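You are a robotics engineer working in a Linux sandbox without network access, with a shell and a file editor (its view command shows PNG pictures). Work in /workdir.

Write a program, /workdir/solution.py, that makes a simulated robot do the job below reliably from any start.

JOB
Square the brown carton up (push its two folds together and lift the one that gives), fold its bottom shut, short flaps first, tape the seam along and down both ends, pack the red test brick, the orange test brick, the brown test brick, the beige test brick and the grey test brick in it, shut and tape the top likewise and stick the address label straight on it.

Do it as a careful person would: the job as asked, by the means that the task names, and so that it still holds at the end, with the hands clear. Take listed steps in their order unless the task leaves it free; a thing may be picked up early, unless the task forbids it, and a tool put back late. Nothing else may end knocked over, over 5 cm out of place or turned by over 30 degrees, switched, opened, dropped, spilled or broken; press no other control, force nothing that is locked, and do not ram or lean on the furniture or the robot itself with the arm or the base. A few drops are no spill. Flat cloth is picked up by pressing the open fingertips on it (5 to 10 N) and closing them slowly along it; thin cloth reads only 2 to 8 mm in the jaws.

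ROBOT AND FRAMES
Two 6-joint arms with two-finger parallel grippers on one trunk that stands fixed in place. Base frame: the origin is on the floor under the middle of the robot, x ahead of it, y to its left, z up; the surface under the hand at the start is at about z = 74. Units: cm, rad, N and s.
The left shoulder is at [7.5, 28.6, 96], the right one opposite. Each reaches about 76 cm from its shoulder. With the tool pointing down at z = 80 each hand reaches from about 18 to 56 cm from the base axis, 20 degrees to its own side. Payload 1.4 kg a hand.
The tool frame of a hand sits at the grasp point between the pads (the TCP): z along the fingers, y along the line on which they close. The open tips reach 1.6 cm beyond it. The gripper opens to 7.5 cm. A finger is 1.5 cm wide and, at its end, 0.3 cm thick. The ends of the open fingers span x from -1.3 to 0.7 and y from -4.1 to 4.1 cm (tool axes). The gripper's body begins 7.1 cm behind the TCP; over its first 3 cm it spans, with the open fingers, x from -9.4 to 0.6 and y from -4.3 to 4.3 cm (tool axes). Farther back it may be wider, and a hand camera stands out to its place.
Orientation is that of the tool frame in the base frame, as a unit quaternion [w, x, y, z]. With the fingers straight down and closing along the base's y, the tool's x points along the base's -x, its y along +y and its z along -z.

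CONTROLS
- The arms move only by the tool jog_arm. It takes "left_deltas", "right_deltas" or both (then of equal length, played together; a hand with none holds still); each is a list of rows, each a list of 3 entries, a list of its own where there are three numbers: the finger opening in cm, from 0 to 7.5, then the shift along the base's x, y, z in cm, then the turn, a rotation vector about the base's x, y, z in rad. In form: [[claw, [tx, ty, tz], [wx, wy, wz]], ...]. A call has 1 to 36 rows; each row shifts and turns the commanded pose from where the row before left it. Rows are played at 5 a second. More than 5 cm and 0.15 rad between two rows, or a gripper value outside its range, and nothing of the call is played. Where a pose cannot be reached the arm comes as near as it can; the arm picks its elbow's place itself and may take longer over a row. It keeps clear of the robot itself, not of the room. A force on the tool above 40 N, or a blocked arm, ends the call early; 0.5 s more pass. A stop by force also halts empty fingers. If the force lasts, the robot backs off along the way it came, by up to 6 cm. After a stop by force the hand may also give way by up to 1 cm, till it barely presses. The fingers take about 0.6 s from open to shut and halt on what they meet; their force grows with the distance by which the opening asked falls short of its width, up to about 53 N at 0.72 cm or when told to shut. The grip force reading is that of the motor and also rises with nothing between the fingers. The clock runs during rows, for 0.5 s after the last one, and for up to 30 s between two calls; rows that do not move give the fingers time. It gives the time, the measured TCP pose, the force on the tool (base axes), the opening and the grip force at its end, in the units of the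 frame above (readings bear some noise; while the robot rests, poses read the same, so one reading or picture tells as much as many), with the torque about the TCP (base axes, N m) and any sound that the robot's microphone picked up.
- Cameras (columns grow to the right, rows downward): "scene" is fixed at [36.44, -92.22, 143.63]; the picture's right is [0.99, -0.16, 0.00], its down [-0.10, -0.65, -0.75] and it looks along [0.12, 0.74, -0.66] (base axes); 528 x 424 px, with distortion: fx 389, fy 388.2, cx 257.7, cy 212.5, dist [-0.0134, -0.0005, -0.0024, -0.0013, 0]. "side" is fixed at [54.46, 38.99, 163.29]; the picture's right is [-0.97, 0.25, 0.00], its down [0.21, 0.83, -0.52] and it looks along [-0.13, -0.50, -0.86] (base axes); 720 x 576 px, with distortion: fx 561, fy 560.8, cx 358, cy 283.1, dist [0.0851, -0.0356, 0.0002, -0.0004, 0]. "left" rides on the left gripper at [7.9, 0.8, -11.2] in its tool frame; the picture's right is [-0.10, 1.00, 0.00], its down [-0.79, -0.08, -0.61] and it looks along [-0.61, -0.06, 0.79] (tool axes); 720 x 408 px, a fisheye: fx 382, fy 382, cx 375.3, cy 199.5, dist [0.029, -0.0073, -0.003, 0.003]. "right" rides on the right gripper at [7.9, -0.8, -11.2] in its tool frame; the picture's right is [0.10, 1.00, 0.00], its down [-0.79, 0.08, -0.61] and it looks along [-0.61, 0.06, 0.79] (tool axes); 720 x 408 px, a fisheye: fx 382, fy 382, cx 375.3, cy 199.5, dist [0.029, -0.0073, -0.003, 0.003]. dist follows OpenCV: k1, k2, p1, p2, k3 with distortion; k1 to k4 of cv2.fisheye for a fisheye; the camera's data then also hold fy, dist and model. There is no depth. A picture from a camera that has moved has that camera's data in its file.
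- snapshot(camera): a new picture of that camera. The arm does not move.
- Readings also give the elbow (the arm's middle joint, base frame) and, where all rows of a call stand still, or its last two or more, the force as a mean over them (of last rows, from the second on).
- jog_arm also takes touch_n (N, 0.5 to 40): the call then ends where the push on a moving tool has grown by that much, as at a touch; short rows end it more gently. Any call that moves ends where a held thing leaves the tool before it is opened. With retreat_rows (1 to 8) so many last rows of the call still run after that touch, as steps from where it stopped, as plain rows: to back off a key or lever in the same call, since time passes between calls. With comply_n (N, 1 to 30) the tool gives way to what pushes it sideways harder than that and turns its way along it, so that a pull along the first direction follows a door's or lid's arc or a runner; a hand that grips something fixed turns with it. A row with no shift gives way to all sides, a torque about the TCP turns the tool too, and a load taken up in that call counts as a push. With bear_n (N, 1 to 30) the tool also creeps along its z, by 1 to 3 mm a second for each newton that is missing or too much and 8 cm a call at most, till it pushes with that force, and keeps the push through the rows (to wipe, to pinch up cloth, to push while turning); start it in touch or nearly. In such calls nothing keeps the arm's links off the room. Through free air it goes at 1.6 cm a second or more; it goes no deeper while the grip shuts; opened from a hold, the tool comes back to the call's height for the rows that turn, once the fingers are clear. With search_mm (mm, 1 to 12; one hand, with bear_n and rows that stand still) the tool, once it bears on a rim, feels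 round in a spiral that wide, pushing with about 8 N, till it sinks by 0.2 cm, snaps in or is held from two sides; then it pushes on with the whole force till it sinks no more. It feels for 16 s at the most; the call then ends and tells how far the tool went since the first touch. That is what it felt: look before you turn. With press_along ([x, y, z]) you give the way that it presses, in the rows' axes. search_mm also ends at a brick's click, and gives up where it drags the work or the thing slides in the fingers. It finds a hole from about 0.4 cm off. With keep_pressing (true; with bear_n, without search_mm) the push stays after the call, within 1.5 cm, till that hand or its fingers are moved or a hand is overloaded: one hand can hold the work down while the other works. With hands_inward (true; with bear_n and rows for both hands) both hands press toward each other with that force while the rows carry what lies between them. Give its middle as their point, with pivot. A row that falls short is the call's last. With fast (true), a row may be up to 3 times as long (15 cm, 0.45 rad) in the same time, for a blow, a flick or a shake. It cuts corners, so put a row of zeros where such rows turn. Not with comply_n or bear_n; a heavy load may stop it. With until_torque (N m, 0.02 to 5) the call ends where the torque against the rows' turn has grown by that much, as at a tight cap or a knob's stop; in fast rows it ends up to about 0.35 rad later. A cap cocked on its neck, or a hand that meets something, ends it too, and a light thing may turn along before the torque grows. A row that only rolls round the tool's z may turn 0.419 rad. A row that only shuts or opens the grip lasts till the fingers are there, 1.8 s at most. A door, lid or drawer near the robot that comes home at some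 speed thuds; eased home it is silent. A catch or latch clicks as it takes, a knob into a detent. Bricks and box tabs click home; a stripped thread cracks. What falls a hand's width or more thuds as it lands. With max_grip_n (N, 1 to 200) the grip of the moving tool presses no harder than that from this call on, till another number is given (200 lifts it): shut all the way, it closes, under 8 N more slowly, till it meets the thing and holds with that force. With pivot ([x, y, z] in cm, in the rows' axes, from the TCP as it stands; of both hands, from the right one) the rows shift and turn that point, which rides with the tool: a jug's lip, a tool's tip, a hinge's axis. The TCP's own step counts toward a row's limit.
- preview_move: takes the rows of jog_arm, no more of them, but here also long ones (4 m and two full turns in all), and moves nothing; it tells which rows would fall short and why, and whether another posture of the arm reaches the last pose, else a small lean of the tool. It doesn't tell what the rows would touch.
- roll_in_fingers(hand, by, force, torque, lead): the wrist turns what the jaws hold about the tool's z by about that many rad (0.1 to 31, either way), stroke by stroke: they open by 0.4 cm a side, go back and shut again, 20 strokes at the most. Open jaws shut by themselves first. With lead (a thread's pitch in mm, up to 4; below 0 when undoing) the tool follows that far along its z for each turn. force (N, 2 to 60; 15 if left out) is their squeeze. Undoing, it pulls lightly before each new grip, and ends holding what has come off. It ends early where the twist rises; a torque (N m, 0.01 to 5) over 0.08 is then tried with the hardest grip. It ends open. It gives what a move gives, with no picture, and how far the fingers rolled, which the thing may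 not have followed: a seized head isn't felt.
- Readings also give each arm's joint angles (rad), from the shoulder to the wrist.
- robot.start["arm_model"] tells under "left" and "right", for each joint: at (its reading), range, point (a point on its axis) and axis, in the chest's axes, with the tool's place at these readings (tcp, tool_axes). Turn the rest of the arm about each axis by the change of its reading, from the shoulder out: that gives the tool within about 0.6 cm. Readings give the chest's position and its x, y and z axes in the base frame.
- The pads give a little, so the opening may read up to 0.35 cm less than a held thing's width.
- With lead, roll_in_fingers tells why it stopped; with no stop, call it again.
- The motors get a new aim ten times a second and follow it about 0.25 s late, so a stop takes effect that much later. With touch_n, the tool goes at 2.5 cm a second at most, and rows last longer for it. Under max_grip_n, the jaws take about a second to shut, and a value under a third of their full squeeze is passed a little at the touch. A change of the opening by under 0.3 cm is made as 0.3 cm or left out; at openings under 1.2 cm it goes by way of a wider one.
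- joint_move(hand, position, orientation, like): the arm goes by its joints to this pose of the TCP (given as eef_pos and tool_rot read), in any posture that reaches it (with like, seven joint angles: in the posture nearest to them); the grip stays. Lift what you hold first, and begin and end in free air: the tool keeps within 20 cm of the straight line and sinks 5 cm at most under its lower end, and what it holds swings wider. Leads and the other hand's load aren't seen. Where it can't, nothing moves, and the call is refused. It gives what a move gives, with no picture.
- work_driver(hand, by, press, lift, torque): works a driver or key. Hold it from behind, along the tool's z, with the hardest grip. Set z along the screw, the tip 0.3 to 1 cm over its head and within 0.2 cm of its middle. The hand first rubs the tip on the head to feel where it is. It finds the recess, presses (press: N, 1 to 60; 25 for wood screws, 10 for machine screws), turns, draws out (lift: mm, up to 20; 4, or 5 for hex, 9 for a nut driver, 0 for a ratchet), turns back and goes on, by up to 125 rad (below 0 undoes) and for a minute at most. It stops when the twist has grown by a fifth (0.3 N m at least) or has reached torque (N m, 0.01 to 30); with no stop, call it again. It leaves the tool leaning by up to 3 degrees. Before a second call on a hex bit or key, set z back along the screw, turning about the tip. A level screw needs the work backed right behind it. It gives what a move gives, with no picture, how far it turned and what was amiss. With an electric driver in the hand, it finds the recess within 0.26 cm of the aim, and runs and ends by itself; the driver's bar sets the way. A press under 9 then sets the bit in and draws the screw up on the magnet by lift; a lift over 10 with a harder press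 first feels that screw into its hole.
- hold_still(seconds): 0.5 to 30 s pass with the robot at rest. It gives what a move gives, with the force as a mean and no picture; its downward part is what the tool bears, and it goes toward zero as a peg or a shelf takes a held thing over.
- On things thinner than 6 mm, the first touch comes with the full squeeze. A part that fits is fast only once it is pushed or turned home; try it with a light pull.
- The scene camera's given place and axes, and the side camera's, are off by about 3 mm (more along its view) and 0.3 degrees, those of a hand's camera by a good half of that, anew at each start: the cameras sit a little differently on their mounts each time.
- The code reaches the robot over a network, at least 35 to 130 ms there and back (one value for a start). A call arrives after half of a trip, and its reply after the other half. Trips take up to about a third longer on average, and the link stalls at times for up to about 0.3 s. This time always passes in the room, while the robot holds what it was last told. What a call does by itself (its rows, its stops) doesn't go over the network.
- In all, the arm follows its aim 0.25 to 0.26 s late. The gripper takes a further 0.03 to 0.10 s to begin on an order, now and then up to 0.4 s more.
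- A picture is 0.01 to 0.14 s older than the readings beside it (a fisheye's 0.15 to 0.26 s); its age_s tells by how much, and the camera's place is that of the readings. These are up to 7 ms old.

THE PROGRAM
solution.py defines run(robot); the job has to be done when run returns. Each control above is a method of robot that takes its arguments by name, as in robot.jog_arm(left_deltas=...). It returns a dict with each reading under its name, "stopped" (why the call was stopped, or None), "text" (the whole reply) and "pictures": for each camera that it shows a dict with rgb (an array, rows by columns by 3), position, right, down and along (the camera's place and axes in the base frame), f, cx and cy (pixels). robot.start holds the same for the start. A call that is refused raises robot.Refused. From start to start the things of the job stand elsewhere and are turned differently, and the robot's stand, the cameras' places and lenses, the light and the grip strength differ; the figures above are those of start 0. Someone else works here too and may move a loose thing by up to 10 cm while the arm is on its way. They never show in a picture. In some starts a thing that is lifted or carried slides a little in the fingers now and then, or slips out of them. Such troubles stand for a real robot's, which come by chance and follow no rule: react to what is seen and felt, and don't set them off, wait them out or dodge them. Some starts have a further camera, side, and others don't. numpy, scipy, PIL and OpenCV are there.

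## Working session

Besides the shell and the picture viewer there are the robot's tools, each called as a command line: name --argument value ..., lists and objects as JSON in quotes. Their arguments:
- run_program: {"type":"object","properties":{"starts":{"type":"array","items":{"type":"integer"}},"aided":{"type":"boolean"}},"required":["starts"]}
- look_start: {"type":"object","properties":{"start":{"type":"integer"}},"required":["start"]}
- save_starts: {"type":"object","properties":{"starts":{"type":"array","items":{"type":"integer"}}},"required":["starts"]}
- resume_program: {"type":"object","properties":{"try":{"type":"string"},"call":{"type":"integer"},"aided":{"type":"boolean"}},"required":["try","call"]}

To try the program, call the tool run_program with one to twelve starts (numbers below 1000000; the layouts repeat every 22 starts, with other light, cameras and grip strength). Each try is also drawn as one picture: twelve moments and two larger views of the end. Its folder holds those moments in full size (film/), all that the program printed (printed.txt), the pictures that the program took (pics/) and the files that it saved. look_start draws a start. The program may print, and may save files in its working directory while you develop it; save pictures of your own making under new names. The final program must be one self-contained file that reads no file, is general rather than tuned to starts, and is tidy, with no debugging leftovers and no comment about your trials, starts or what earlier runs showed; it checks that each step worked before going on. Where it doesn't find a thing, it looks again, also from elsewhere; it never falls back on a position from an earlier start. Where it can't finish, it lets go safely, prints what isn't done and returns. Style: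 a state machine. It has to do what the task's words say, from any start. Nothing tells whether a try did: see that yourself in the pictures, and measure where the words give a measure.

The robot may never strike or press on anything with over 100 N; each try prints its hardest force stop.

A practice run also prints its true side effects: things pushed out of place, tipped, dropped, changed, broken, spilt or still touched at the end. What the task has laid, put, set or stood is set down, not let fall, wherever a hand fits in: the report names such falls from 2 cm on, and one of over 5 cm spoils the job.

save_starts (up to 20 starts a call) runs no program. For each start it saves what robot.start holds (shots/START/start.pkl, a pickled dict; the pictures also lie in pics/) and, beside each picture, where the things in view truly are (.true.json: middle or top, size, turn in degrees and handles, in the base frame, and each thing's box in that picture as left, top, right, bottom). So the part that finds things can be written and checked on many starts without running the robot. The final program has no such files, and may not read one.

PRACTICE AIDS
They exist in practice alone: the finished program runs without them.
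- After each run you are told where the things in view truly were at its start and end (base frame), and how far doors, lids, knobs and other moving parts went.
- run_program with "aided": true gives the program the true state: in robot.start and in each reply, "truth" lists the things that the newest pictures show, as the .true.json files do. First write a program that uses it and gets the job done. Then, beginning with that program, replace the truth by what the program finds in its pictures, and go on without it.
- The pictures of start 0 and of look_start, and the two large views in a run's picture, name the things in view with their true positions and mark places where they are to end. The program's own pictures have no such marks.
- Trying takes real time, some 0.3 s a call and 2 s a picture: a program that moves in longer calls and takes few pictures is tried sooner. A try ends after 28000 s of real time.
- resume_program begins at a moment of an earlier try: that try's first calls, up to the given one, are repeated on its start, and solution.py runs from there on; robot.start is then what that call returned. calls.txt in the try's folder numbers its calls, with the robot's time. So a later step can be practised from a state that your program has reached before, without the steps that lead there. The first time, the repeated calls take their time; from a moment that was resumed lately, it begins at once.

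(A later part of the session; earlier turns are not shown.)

View /workdir/tmp/scene_a.png

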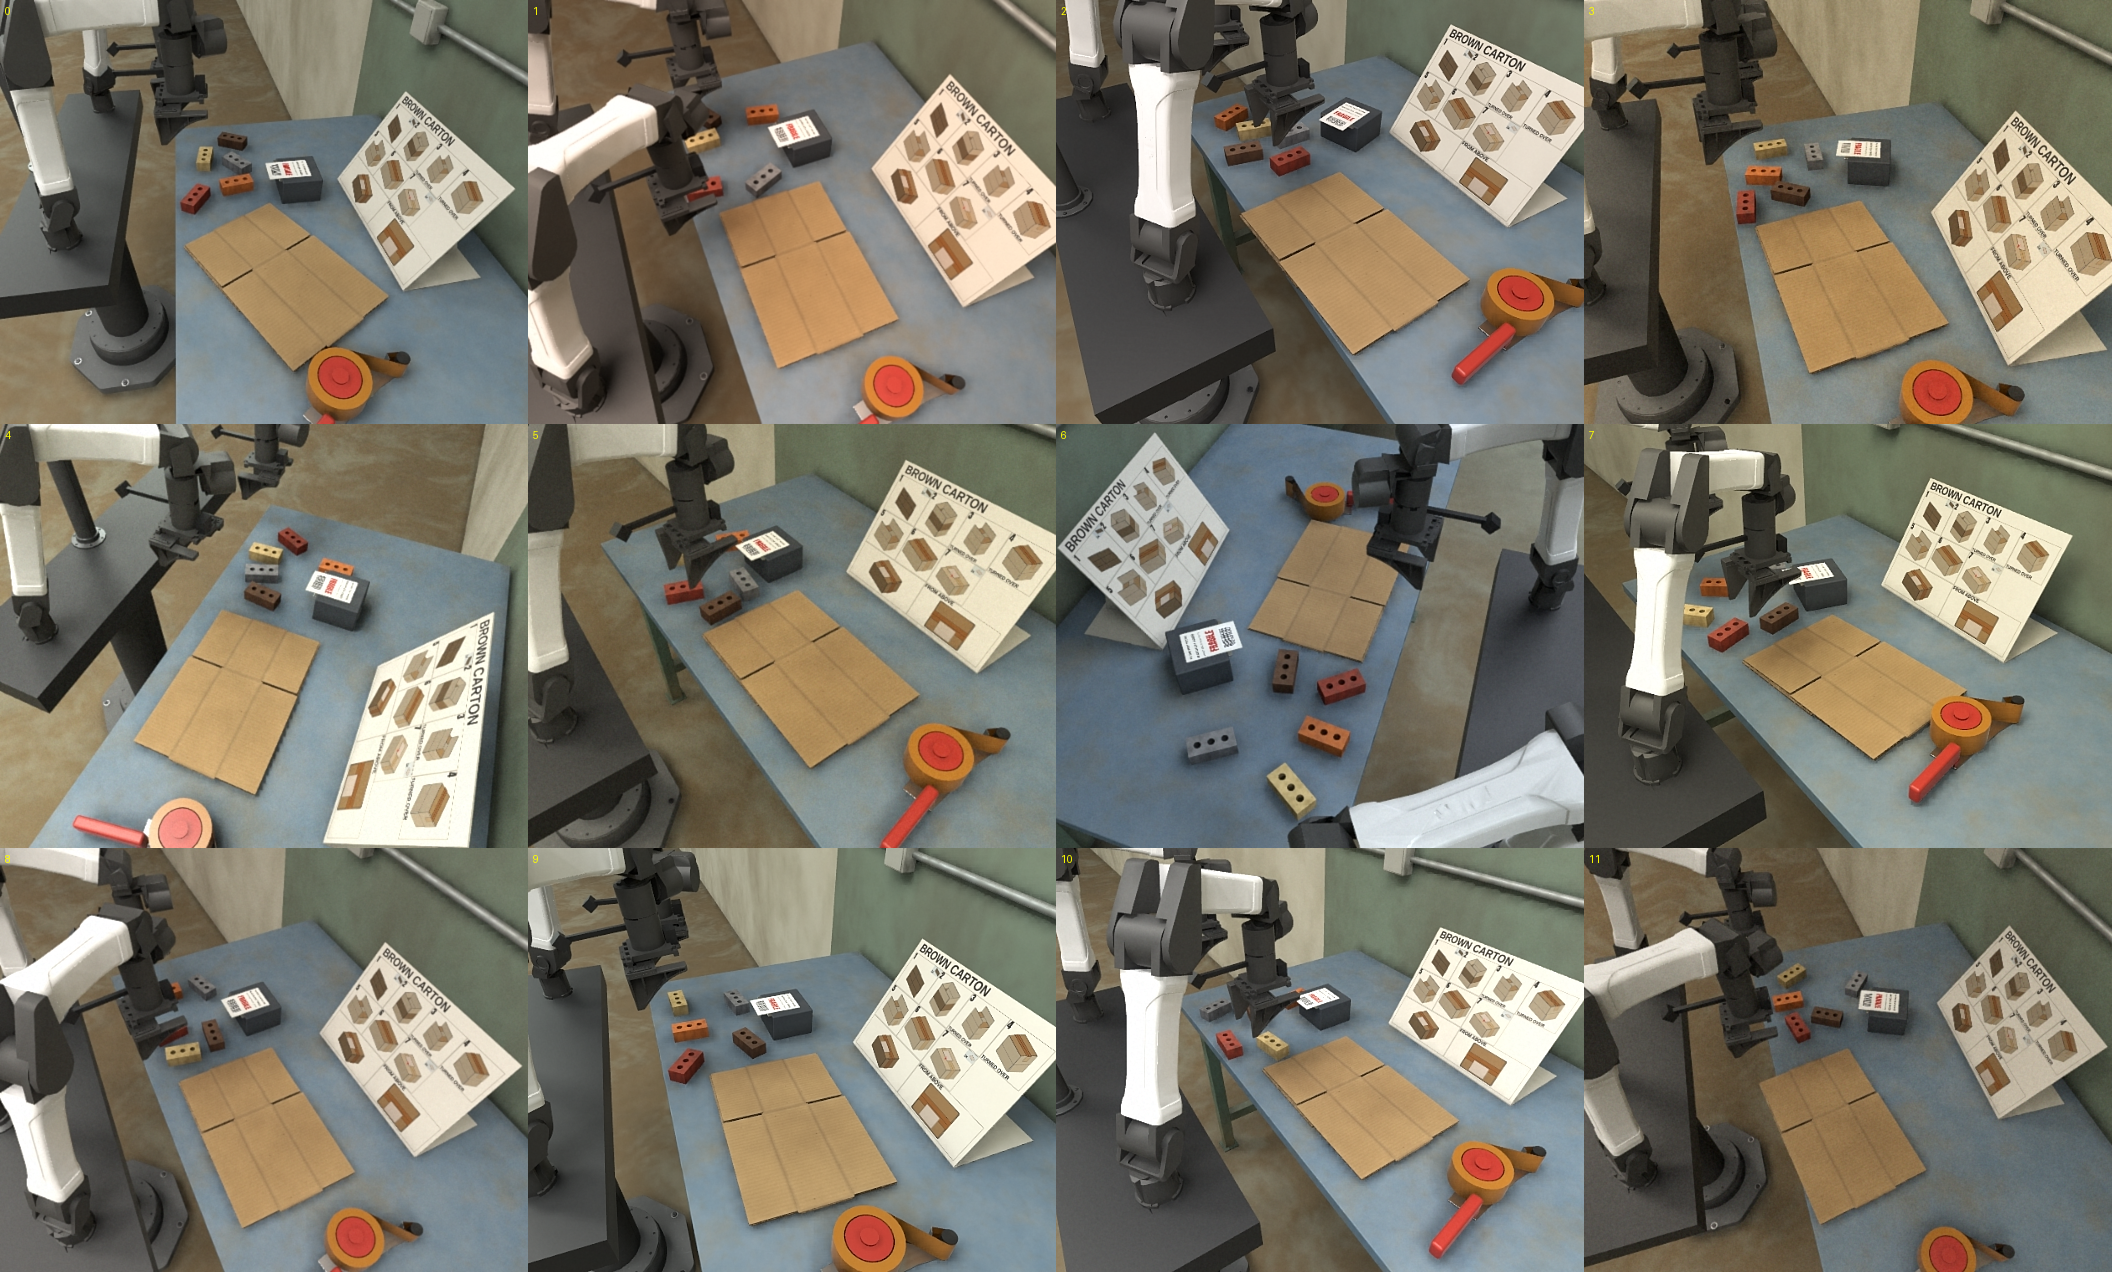

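View /workdir/tmp/scene_b.png

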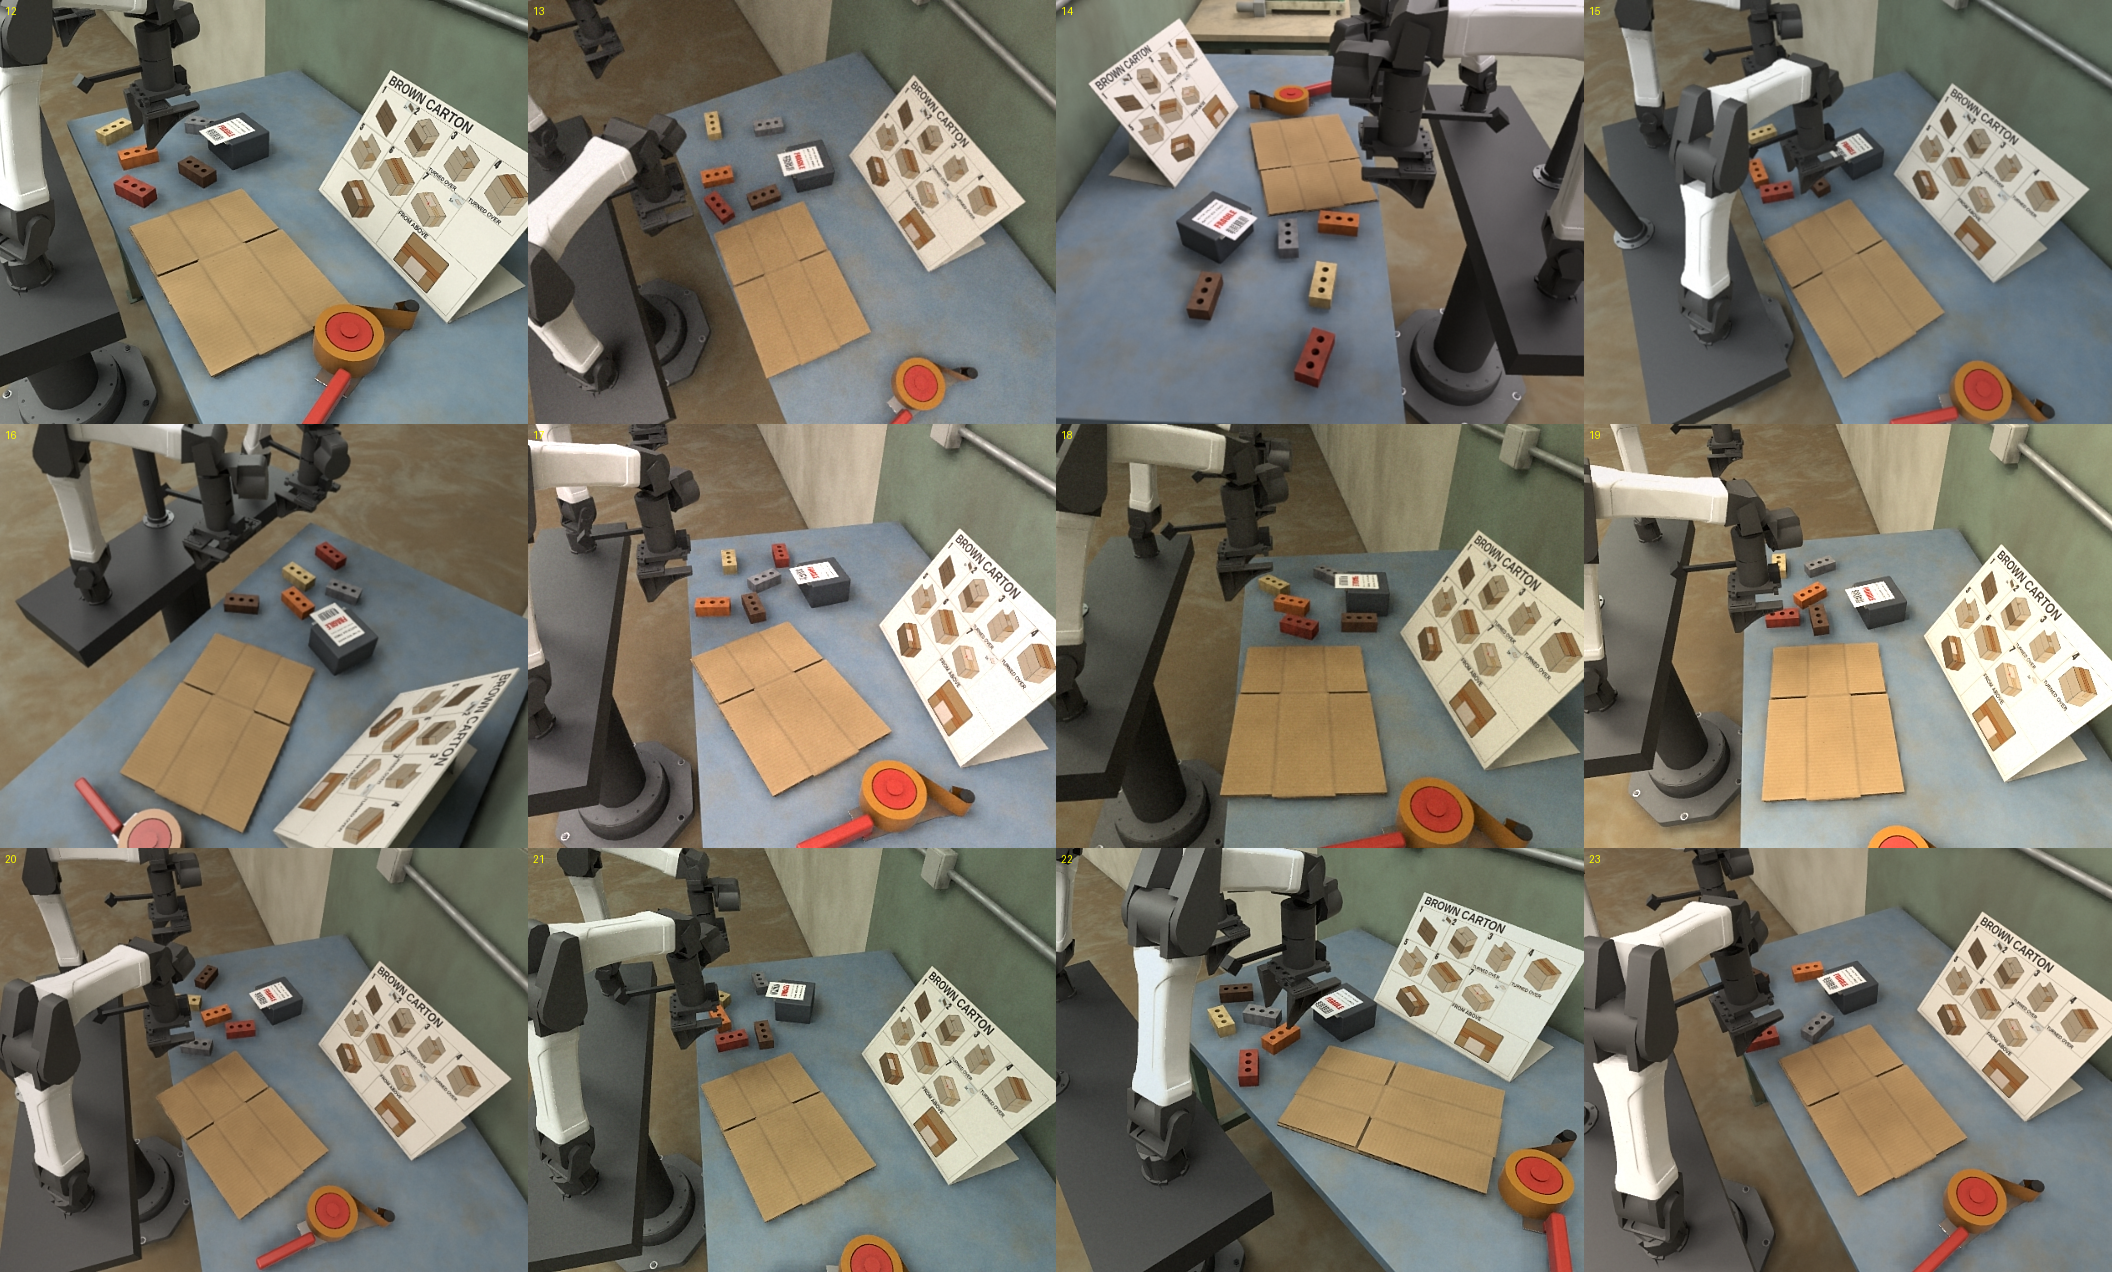

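View /workdir/tmp/side_a.png

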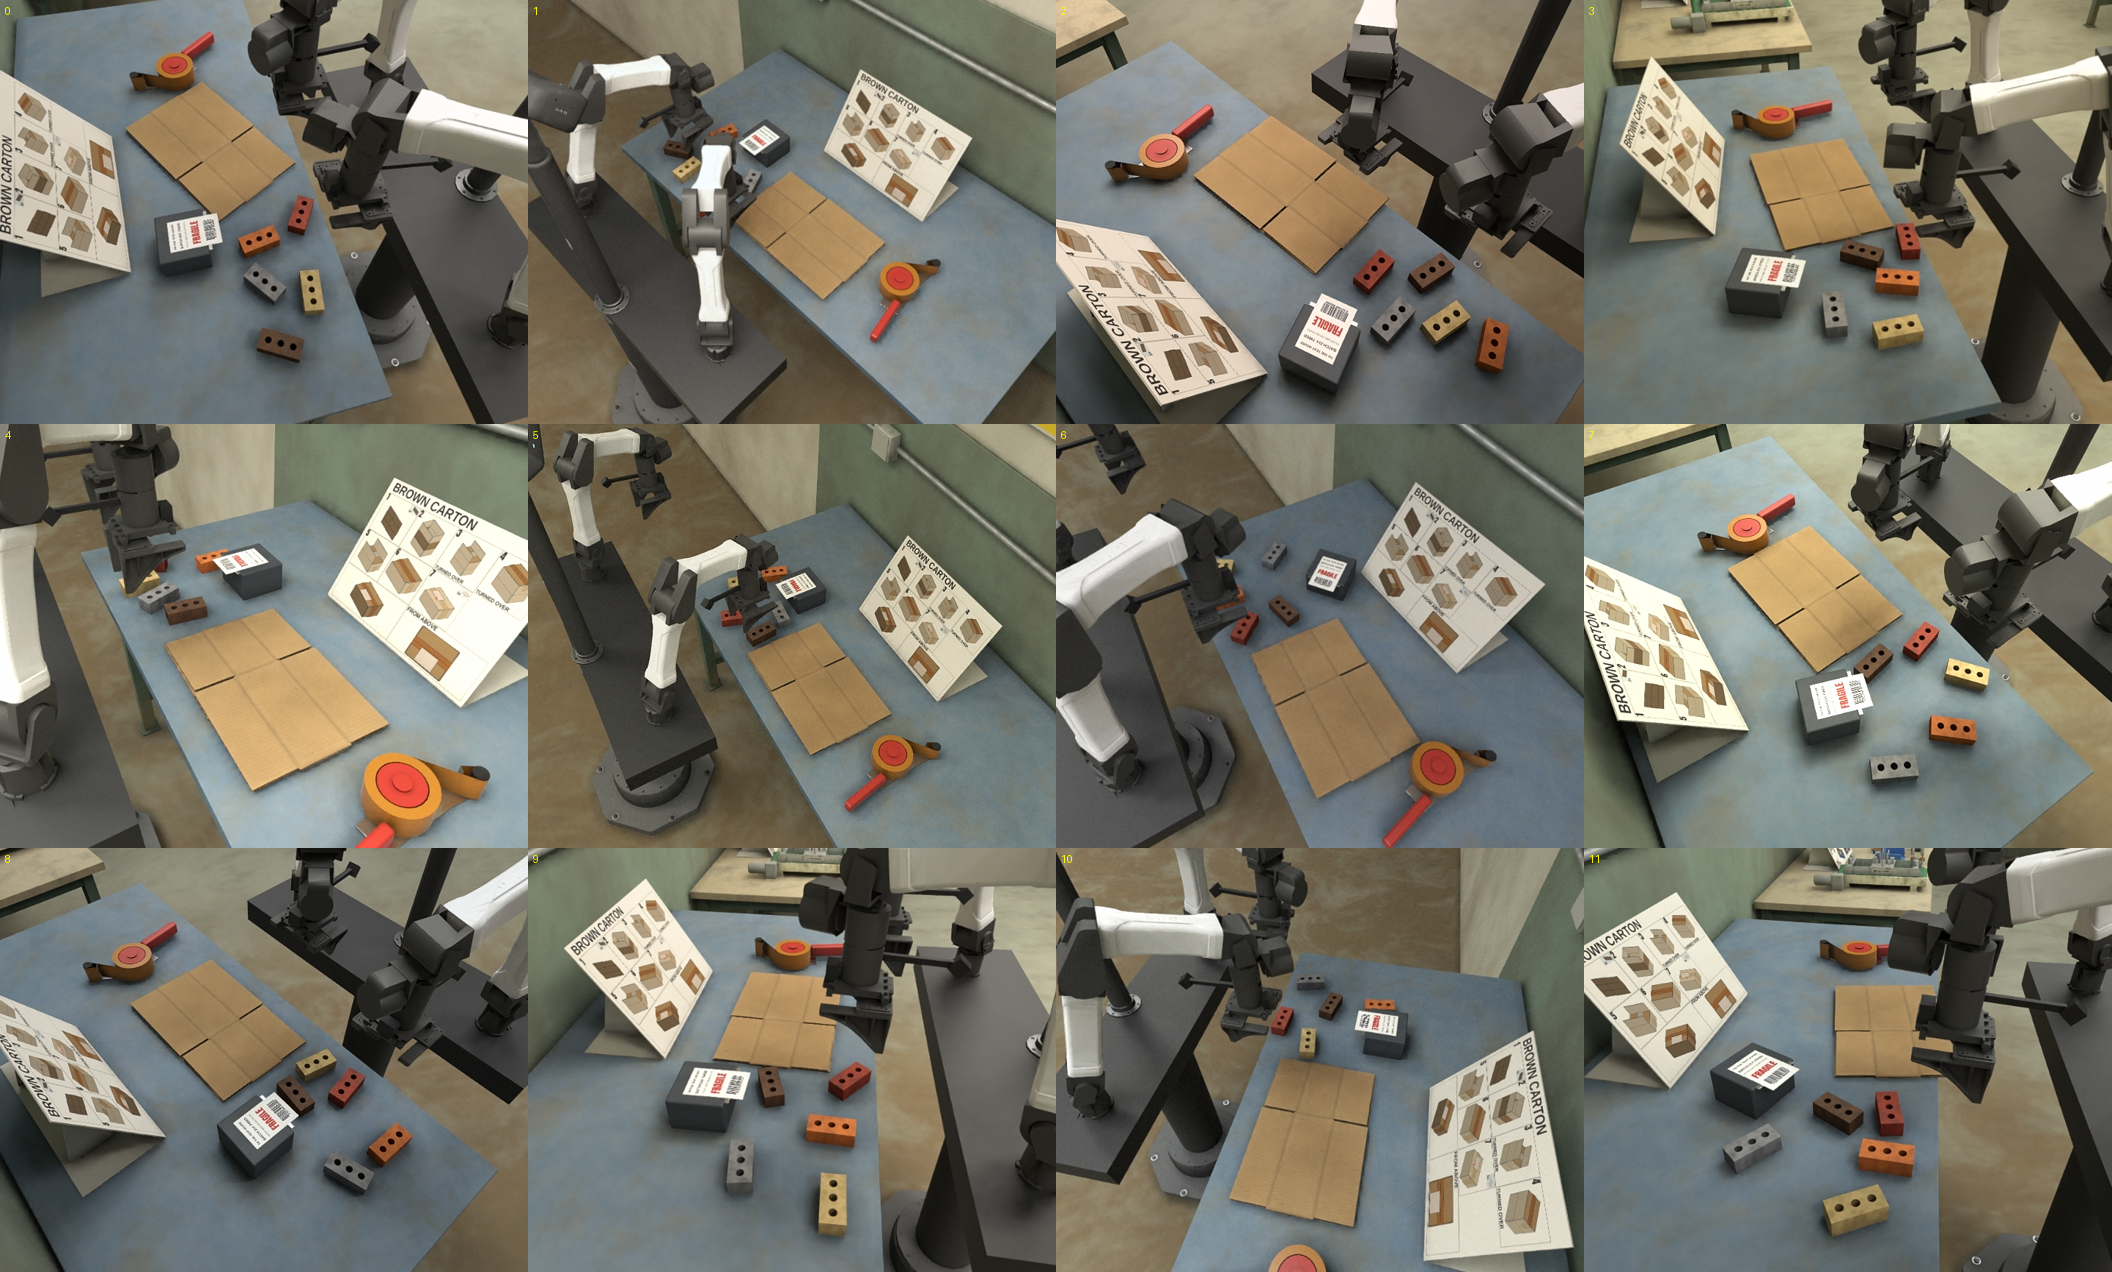

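```bash
cd /workdir; python3 - <<'E'
import pickle, json, pprint, glob
import numpy as np
names={}
for i in range(26):
    for f in glob.glob(f'shots/{i}/pics/*.true.json'):
        for t in json.load(open(f))['things']:
            names.setdefault(t['name'],[]).append((i,t))
for n,l in names.items():
    print(n,len(l))
for i in (1,4,8,10):
    print('==',i)
    seen=set()
    for n,l in names.items():
        for j,t in l:
            if j==i and n not in seen and n!='test brick':
                seen.add(n); print({k:v for k,v in t.items() if k!='box'})
E
```

```text
brown carton 96
test brick 520
brown carton inside 104
address label 104
brown carton left bottom flap 104
brown carton left wall 104
brown carton front bottom flap 104
brown carton left top flap 100
brown carton front top flap 84
label feeder 56
brown carton back bottom flap 104
brown carton right bottom flap 60
brown carton back wall 100
brown carton right wall 12
brown carton back top flap 4
== 1
{'name': 'brown carton', 'centre': [52.0, -6.5, 74.2], 'size': [24.0, 10.1, 0.4], 'yaw': -90.0, 'tilt': 0, 'foot_top_z': [74.0, 74.3]}
{'name': 'brown carton inside', 'top': [47.5, -6.5, 82.8], 'size': [22.8, 15.8], 'yaw': -90.0}
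{'name': 'address label', 'centre': [63.5, 18.0, 81.5], 'size': [7.6, 11.4, 0.0], 'yaw': -90.0, 'tilt': 0, 'foot_top_z': [81.4, 81.6]}
{'name': 'brown carton left bottom flap', 'centre': [43.0, -3.0, 74.9], 'handles': [[39.5, -5.7, 75.0]], 'moves': 'turns', 'axis': [0.0, -1.0, 0.03], 'pivot': [47.3, -3.0, 74.9], 'now': 0.0, 'shut_open': [90.0, 0.0]}
{'name': 'brown carton left wall', 'centre': [52.0, -3.0, 74.9], 'moves': 'turns', 'axis': [-1.0, 0.0, 0.0], 'pivot': [52.0, -11.5, 75.0], 'now': 2.0, 'shut_open': [90.0, 0.0]}
{'name': 'brown carton front bottom flap', 'centre': [42.6, -6.5, 74.2], 'handles': [[39.1, -2.6, 74.2]], 'moves': 'turns', 'axis': [0.0, 1.0, 0.0], 'pivot': [46.9, -6.5, 74.2], 'now': 0.0, 'shut_open': [90.0, 0.0]}
{'name': 'label feeder', 'centre': [66.1, 18.0, 77.7], 'size': [12.0, 11.8, 7.5], 'yaw': -90.0, 'tilt': 0, 'foot_top_z': [74.0, 81.5]}
{'name': 'brown carton back bottom flap', 'centre': [42.6, -23.5, 75.2], 'handles': [[39.1, -27.4, 75.2]], 'moves': 'turns', 'axis': [0.0, -1.0, 0.0], 'pivot': [46.9, -23.5, 75.2], 'now': 0.0, 'shut_open': [90.0, 0.0]}
{'name': 'brown carton right bottom flap', 'centre': [43.0, -27.0, 74.5], 'handles': [[39.5, -24.3, 74.4]], 'moves': 'turns', 'axis': [0.0, 1.0, -0.03], 'pivot': [47.3, -27.0, 74.5], 'now': -0.0, 'shut_open': [90.0, 0.0]}
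{'name': 'brown carton back wall', 'centre': [52.0, -23.5, 75.2], 'moves': 'turns', 'axis': [-1.0, 0.0, 0.0], 'pivot': [52.0, -35.5, 75.0], 'now': 178.0, 'shut_open': [90.0, 0.0]}
{'name': 'brown carton right wall', 'centre': [52.0, -27.0, 74.5], 'moves': 'turns', 'axis': [-1.0, 0.0, 0.0], 'pivot': [52.0, -18.5, 74.3], 'now': 2.0, 'shut_open': [90.0, 0.0]}
== 4
{'name': 'brown carton', 'centre': [47.0, -11.5, 74.2], 'size': [24.0, 10.1, 0.4], 'yaw': -90.0, 'tilt': 0, 'foot_top_z': [74.0, 74.3]}
{'name': 'brown carton inside', 'top': [42.5, -11.5, 82.8], 'size': [22.8, 15.8], 'yaw': -90.0}
{'name': 'address label', 'centre': [58.5, 13.0, 81.5], 'size': [7.6, 11.4, 0.0], 'yaw': -90.0, 'tilt': 0, 'foot_top_z': [81.4, 81.6]}
{'name': 'brown carton left bottom flap', 'centre': [38.0, -8.0, 74.9], 'handles': [[34.5, -10.7, 75.0]], 'moves': 'turns', 'axis': [0.0, -1.0, 0.03], 'pivot': [42.3, -8.0, 74.9], 'now': 0.0, 'shut_open': [90.0, 0.0]}
{'name': 'brown carton left wall', 'centre': [47.0, -8.0, 74.9], 'moves': 'turns', 'axis': [-1.0, 0.0, 0.0], 'pivot': [47.0, -16.5, 75.0], 'now': 2.0, 'shut_open': [90.0, 0.0]}
{'name': 'brown carton front bottom flap', 'centre': [37.6, -11.5, 74.2], 'handles': [[34.1, -7.6, 74.2]], 'moves': 'turns', 'axis': [0.0, 1.0, 0.0], 'pivot': [41.9, -11.5, 74.2], 'now': 0.0, 'shut_open': [90.0, 0.0]}
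{'name': 'brown carton left top flap', 'centre': [56.0, -8.0, 74.9], 'handles': [[59.5, -8.0, 74.9]], 'moves': 'turns', 'axis': [0.0, 1.0, -0.03], 'pivot': [51.7, -8.0, 74.9], 'now': 0.0, 'shut_open': [90.0, 0.0]}
{'name': 'label feeder', 'centre': [61.1, 13.0, 77.7], 'size': [12.0, 11.8, 7.5], 'yaw': -90.0, 'tilt': 0, 'foot_top_z': [74.0, 81.5]}
{'name': 'brown carton back bottom flap', 'centre': [37.6, -28.5, 75.2], 'handles': [[34.1, -32.4, 75.2]], 'moves': 'turns', 'axis': [0.0, -1.0, 0.0], 'pivot': [41.9, -28.5, 75.2], 'now': 0.0, 'shut_open': [90.0, 0.0]}
{'name': 'brown carton right bottom flap', 'centre': [38.0, -32.0, 74.5], 'handles': [[34.5, -29.3, 74.4]], 'moves': 'turns', 'axis': [0.0, 1.0, -0.03], 'pivot': [42.3, -32.0, 74.5], 'now': -0.0, 'shut_open': [90.0, 0.0]}
{'name': 'brown carton back wall', 'centre': [47.0, -28.5, 75.2], 'moves': 'turns', 'axis': [-1.0, 0.0, 0.0], 'pivot': [47.0, -40.5, 75.0], 'now': 178.0, 'shut_open': [90.0, 0.0]}
== 8
{'name': 'brown carton', 'centre': [47.0, -11.5, 74.2], 'size': [24.0, 10.1, 0.4], 'yaw': -90.0, 'tilt': 0, 'foot_top_z': [74.0, 74.3]}
{'name': 'brown carton inside', 'top': [42.5, -11.5, 82.8], 'size': [22.8, 15.8], 'yaw': -90.0}
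{'name': 'address label', 'centre': [58.5, 13.0, 81.5], 'size': [7.6, 11.4, 0.0], 'yaw': -90.0, 'tilt': 0, 'foot_top_z': [81.4, 81.6]}
{'name': 'brown carton left bottom flap', 'centre': [38.0, -8.0, 74.9], 'handles': [[34.5, -10.7, 75.0]], 'moves': 'turns', 'axis': [0.0, -1.0, 0.03], 'pivot': [42.3, -8.0, 74.9], 'now': 0.0, 'shut_open': [90.0, 0.0]}
{'name': 'brown carton left wall', 'centre': [47.0, -8.0, 74.9], 'moves': 'turns', 'axis': [-1.0, 0.0, 0.0], 'pivot': [47.0, -16.5, 75.0], 'now': 2.0, 'shut_open': [90.0, 0.0]}
{'name': 'brown carton front bottom flap', 'centre': [37.6, -11.5, 74.2], 'handles': [[34.1, -7.6, 74.2]], 'moves': 'turns', 'axis': [0.0, 1.0, 0.0], 'pivot': [41.9, -11.5, 74.2], 'now': 0.0, 'shut_open': [90.0, 0.0]}
{'name': 'brown carton left top flap', 'centre': [56.0, -8.0, 74.9], 'handles': [[59.5, -8.0, 74.9]], 'moves': 'turns', 'axis': [0.0, 1.0, -0.03], 'pivot': [51.7, -8.0, 74.9], 'now': 0.0, 'shut_open': [90.0, 0.0]}
{'name': 'brown carton front top flap', 'centre': [56.4, -11.5, 74.2], 'handles': [[59.9, -11.5, 74.2]], 'moves': 'turns', 'axis': [0.0, -1.0, 0.0], 'pivot': [52.1, -11.5, 74.2], 'now': 0.0, 'shut_open': [90.0, 0.0]}
{'name': 'label feeder', 'centre': [61.1, 13.0, 77.7], 'size': [12.0, 11.8, 7.5], 'yaw': -90.0, 'tilt': 0, 'foot_top_z': [74.0, 81.5]}
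{'name': 'brown carton back bottom flap', 'centre': [37.6, -28.5, 75.2], 'handles': [[34.1, -32.4, 75.2]], 'moves': 'turns', 'axis': [0.0, -1.0, 0.0], 'pivot': [41.9, -28.5, 75.2], 'now': 0.0, 'shut_open': [90.0, 0.0]}
{'name': 'brown carton back wall', 'centre': [47.0, -28.5, 75.2], 'moves': 'turns', 'axis': [-1.0, 0.0, 0.0], 'pivot': [47.0, -40.5, 75.0], 'now': 178.0, 'shut_open': [90.0, 0.0]}
== 10
{'name': 'brown carton inside', 'top': [47.5, -11.5, 82.8], 'size': [22.8, 15.8], 'yaw': -90.0}
{'name': 'address label', 'centre': [63.5, 13.0, 81.5], 'size': [7.6, 11.4, 0.0], 'yaw': -90.0, 'tilt': 0, 'foot_top_z': [81.4, 81.6]}
{'name': 'brown carton left bottom flap', 'centre': [43.0, -8.0, 74.9], 'handles': [[39.5, -10.7, 75.0]], 'moves': 'turns', 'axis': [0.0, -1.0, 0.03], 'pivot': [47.3, -8.0, 74.9], 'now': 0.0, 'shut_open': [90.0, 0.0]}
{'name': 'brown carton left wall', 'centre': [52.0, -8.0, 74.9], 'moves': 'turns', 'axis': [-1.0, 0.0, 0.0], 'pivot': [52.0, -16.5, 75.0], 'now': 2.0, 'shut_open': [90.0, 0.0]}
{'name': 'brown carton front bottom flap', 'centre': [42.6, -11.5, 74.2], 'handles': [[39.1, -7.6, 74.2]], 'moves': 'turns', 'axis': [0.0, 1.0, 0.0], 'pivot': [46.9, -11.5, 74.2], 'now': 0.0, 'shut_open': [90.0, 0.0]}
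{'name': 'brown carton left top flap', 'centre': [61.0, -8.0, 74.9], 'handles': [[64.5, -8.0, 74.9]], 'moves': 'turns', 'axis': [0.0, 1.0, -0.03], 'pivot': [56.7, -8.0, 74.9], 'now': 0.0, 'shut_open': [90.0, 0.0]}
{'name': 'brown carton front top flap', 'centre': [61.4, -11.5, 74.2], 'handles': [[64.9, -11.5, 74.2]], 'moves': 'turns', 'axis': [0.0, -1.0, 0.0], 'pivot': [57.1, -11.5, 74.2], 'now': 0.0, 'shut_open': [90.0, 0.0]}
{'name': 'brown carton back bottom flap', 'centre': [42.6, -28.5, 75.2], 'handles': [[39.1, -32.4, 75.2]], 'moves': 'turns', 'axis': [0.0, -1.0, 0.0], 'pivot': [46.9, -28.5, 75.2], 'now': 0.0, 'shut_open': [90.0, 0.0]}
{'name': 'brown carton right bottom flap', 'centre': [43.0, -32.0, 74.5], 'handles': [[39.5, -29.3, 74.4]], 'moves': 'turns', 'axis': [0.0, 1.0, -0.03], 'pivot': [47.3, -32.0, 74.5], 'now': -0.0, 'shut_open': [90.0, 0.0]}
{'name': 'brown carton back wall', 'centre': [52.0, -28.5, 75.2], 'moves': 'turns', 'axis': [-1.0, 0.0, 0.0], 'pivot': [52.0, -40.5, 75.0], 'now': 178.0, 'shut_open': [90.0, 0.0]}
{'name': 'brown carton right wall', 'centre': [52.0, -32.0, 74.5], 'moves': 'turns', 'axis': [-1.0, 0.0, 0.0], 'pivot': [52.0, -23.5, 74.3], 'now': 2.0, 'shut_open': [90.0, 0.0]}
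```

```bash
cd /workdir; mkdir -p dev; cat > dev/kin.py <<'E'
import numpy as np, pickle
from scipy.spatial.transform import Rotation as Rot
S0=pickle.load(open('/workdir/shots/0/start.pkl','rb'))
def rv(v): return Rot.from_rotvec(v).as_matrix()
class Arm:
    def __init__(s,side,start=S0):
        m=start['arm_model'][side]
        s.idx=[0,1,3,4,5,6]
        s.at=np.array(m['at'])[s.idx]; s.ax=np.array(m['axis'])[s.idx]
        s.ax/=np.linalg.norm(s.ax,axis=1)[:,None]
        c=np.array(start['chest position'])
        s.pt=np.array(m['point'])[s.idx]+c; s.rng=np.array(m['range'])[s.idx]
        s.tcp=np.array(m['tcp'])+c
        u,_,vt=np.linalg.svd(np.array(m['tool_axes']).T); s.R0=u@vt
    def fk(s,q,full=False):
        R=np.eye(3); t=np.zeros(3); axs=[]; pts=[]
        for i in range(6):
            a=R@s.ax[i]; p=R@s.pt[i]+t; axs.append(a); pts.append(p)
            d=rv(a*(q[i]-s.at[i])); R=d@R; t=d@(t-p)+p
        P=R@s.tcp+t; RR=R@s.R0
        return (P,RR,np.array(axs),np.array(pts)) if full else (P,RR)
    def ik(s,p,R,q0=None,it=100):
        q=np.array(s.at if q0 is None else q0,float)
        for k in range(it):
            P,RR,a,pt=s.fk(q,True)
            e=np.r_[p-P,20*Rot.from_matrix(R@RR.T).as_rotvec()]
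            if np.linalg.norm(e)<1e-3: break
            J=np.r_[np.cross(a,P-pt).T,20*a.T]
            dq=np.linalg.solve(J.T@J+0.5*np.eye(6),J.T@e)
            n=np.abs(dq).max()
            if n>0.3: dq*=0.3/n
            q=np.clip(q+dq,s.rng[:,0],s.rng[:,1])
        return q,np.linalg.norm(e)
if __name__=='__main__':
    np.set_printoptions(precision=2,suppress=True,linewidth=160)
    for side in ('left','right'):
        A=Arm(side)
        for q in ([0,0,np.pi/2,0,np.pi/2,0],[0,0,np.pi/2,np.pi/2,np.pi/2,0]):
            P,R,a,p=A.fk(np.array(q),True)
            print(side,q,P);print(R);print(np.c_[a,p])
E
python3 dev/kin.py
```

```text
left [0, 0, 1.5707963267948966, 0, 1.5707963267948966, 0] [ 56.52  29.99 123.99]
[[-0.  0.  1.]
 [-0.  1. -0.]
 [-1. -0. -0.]]
[[  0.     0.    -1.     5.99  30.    91.9 ]
 [  0.     1.     0.     7.99  30.    95.99]
 [  0.     1.     0.     7.99  30.   122.39]
 [  0.     1.     0.    32.49  30.   128.39]
 [  0.    -0.     1.    39.89  30.   132.34]
 [ -1.     0.     0.    43.42  30.   128.39]]
left [0, 0, 1.5707963267948966, 1.5707963267948966, 1.5707963267948966, 0] [ 28.09  30.   104.36]
[[-1.  0. -0.]
 [ 0.  1. -0.]
 [ 0. -0. -1.]]
[[  0.     0.    -1.     5.99  30.    91.9 ]
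 [  0.     1.     0.     7.99  30.    95.99]
 [  0.     1.     0.     7.99  30.   122.39]
 [  0.     1.     0.    32.49  30.   128.39]
 [  1.    -0.    -0.    36.44  30.   120.99]
 [  0.     0.     1.    32.49  30.   117.46]]
right [0, 0, 1.5707963267948966, 0, 1.5707963267948966, 0] [ 56.52 -29.99 124.  ]
[[ 0. -0.  1.]
 [ 0.  1.  0.]
 [-1.  0.  0.]]
[[  0.     0.     1.     5.99 -30.    91.9 ]
 [ -0.     1.     0.     7.99 -29.99  95.99]
 [ -0.     1.     0.     7.99 -30.   122.39]
 [ -0.     1.     0.    32.49 -30.   128.39]
 [  0.     0.    -1.    39.89 -30.   132.34]
 [  1.     0.     0.    43.42 -30.   128.4 ]]
right [0, 0, 1.5707963267948966, 1.5707963267948966, 1.5707963267948966, 0] [ 28.1  -30.   104.37]
[[-1.  0.  0.]
 [ 0.  1.  0.]
 [-0.  0. -1.]]
[[  0.     0.     1.     5.99 -30.    91.9 ]
 [ -0.     1.     0.     7.99 -29.99  95.99]
 [ -0.     1.     0.     7.99 -30.   122.39]
 [ -0.     1.     0.    32.49 -30.   128.39]
 [ -1.     0.    -0.    36.44 -30.   120.99]
 [  0.     0.    -1.    32.49 -30.   117.46]]
```

```bash
cd /workdir; cat > dev/cam.py <<'E'
import numpy as np, cv2, json, pickle
class Cam:
    def __init__(s,d):
        s.p=np.array(d['position'],float); s.R=np.array([d['right'],d['down'],d['along']],float)
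        s.K=np.array([[d['f'],0,d['cx']],[0,d.get('fy',d['f']),d['cy']],[0,0,1.]]); s.D=np.array(d.get('dist',[0,0,0,0,0]),float)
        s.fish=d.get('model')=='fisheye'; s.rgb=d.get('rgb')
    def proj(s,P):
        P=np.asarray(P,float); sh=P.shape[:-1]; c=(P.reshape(-1,3)-s.p)@s.R.T
        if s.fish:
            r=np.hypot(c[:,0],c[:,1])+1e-12; t=np.arctan2(r,c[:,2]); k=s.D
            td=t*(1+k[0]*t**2+k[1]*t**4+k[2]*t**6+k[3]*t**8); x=c[:,0]/r*td; y=c[:,1]/r*td
        else:
            z=np.maximum(c[:,2],1e-3); a=c[:,0]/z; b=c[:,1]/z; r2=a*a+b*b; k=s.D
            g=1+k[0]*r2+k[1]*r2**2+k[4]*r2**3
            x=a*g+2*k[2]*a*b+k[3]*(r2+2*a*a); y=b*g+k[2]*(r2+2*b*b)+2*k[3]*a*b
        return np.stack([s.K[0,0]*x+s.K[0,2],s.K[1,1]*y+s.K[1,2]],-1).reshape(*sh,2)
    def ray(s,uv):
        uv=np.asarray(uv,float); sh=uv.shape[:-1]; u=uv.reshape(-1,1,2)
        if s.fish:
            x=(u[:,0,0]-s.K[0,2])/s.K[0,0]; y=(u[:,0,1]-s.K[1,2])/s.K[1,1]; td=np.hypot(x,y)+1e-12; t=td.copy(); k=s.D
            for _ in range(8): t=td/(1+k[0]*t**2+k[1]*t**4+k[2]*t**6+k[3]*t**8)
            d=np.stack([x/td*np.sin(t),y/td*np.sin(t),np.cos(t)],-1)
        else:
            n=cv2.undistortPoints(u,s.K,s.D).reshape(-1,2); d=np.c_[n,np.ones(len(n))]; d/=np.linalg.norm(d,axis=1)[:,None]
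        return (d@s.R).reshape(*sh,3)
    def onz(s,uv,z):
        d=s.ray(uv); return s.p+d*((z-s.p[2])/d[...,2])[...,None]
    def ortho(s,z,x0,x1,y0,y1,res=0.1,img=None):
        # rows: x descending ; cols: y descending  (view from above, robot at the bottom)
        xs=np.arange(x1,x0,-res); ys=np.arange(y1,y0,-res)
        X,Y=np.meshgrid(xs,ys,indexing='ij'); uv=s.proj(np.stack([X,Y,np.full_like(X,z)],-1)).astype(np.float32)
        return cv2.remap(s.rgb if img is None else img,uv[...,0],uv[...,1],cv2.INTER_LINEAR)
def load(path):
    d=json.load(open(path[:-4]+'.json')); d['rgb']=cv2.imread(path)[...,::-1].copy(); return Cam(d)
def tri(cams,uvs):
    A=np.zeros((3,3)); b=np.zeros(3)
    for c,u in zip(cams,uvs):
        d=c.ray(np.array(u,float)); M=np.eye(3)-np.outer(d,d); A+=M; b+=M@c.p
    return np.linalg.solve(A,b)
E
python3 - <<'E'
import sys; sys.path.insert(0,'dev')
from cam import *
ims=[]
for i in range(22):
    row=[]
    c=load(f'shots/{i}/pics/000_side.png')
    o=c.ortho(74,10,110,-95,65,0.35).copy()
    for x in range(10,111,10): cv2.line(o,(0,int((110-x)/.35)),(o.shape[1],int((110-x)/.35)),(255,255,255) if x==50 else (120,120,120),1)
    for y in range(-90,66,10): cv2.line(o,(int((65-y)/.35),0),(int((65-y)/.35),o.shape[0]),(255,255,255) if y==0 else (120,120,120),1)
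    cv2.putText(o,str(i),(5,20),0,.7,(255,255,0),2)
    ims.append(o)
ims+= [ims[0]*0]*2
sh=np.vstack([np.hstack(ims[k*4:k*4+4]) for k in range(6)])
cv2.imwrite('tmp/ortho.png',sh[...,::-1])
E
```

```text
(no output)
```

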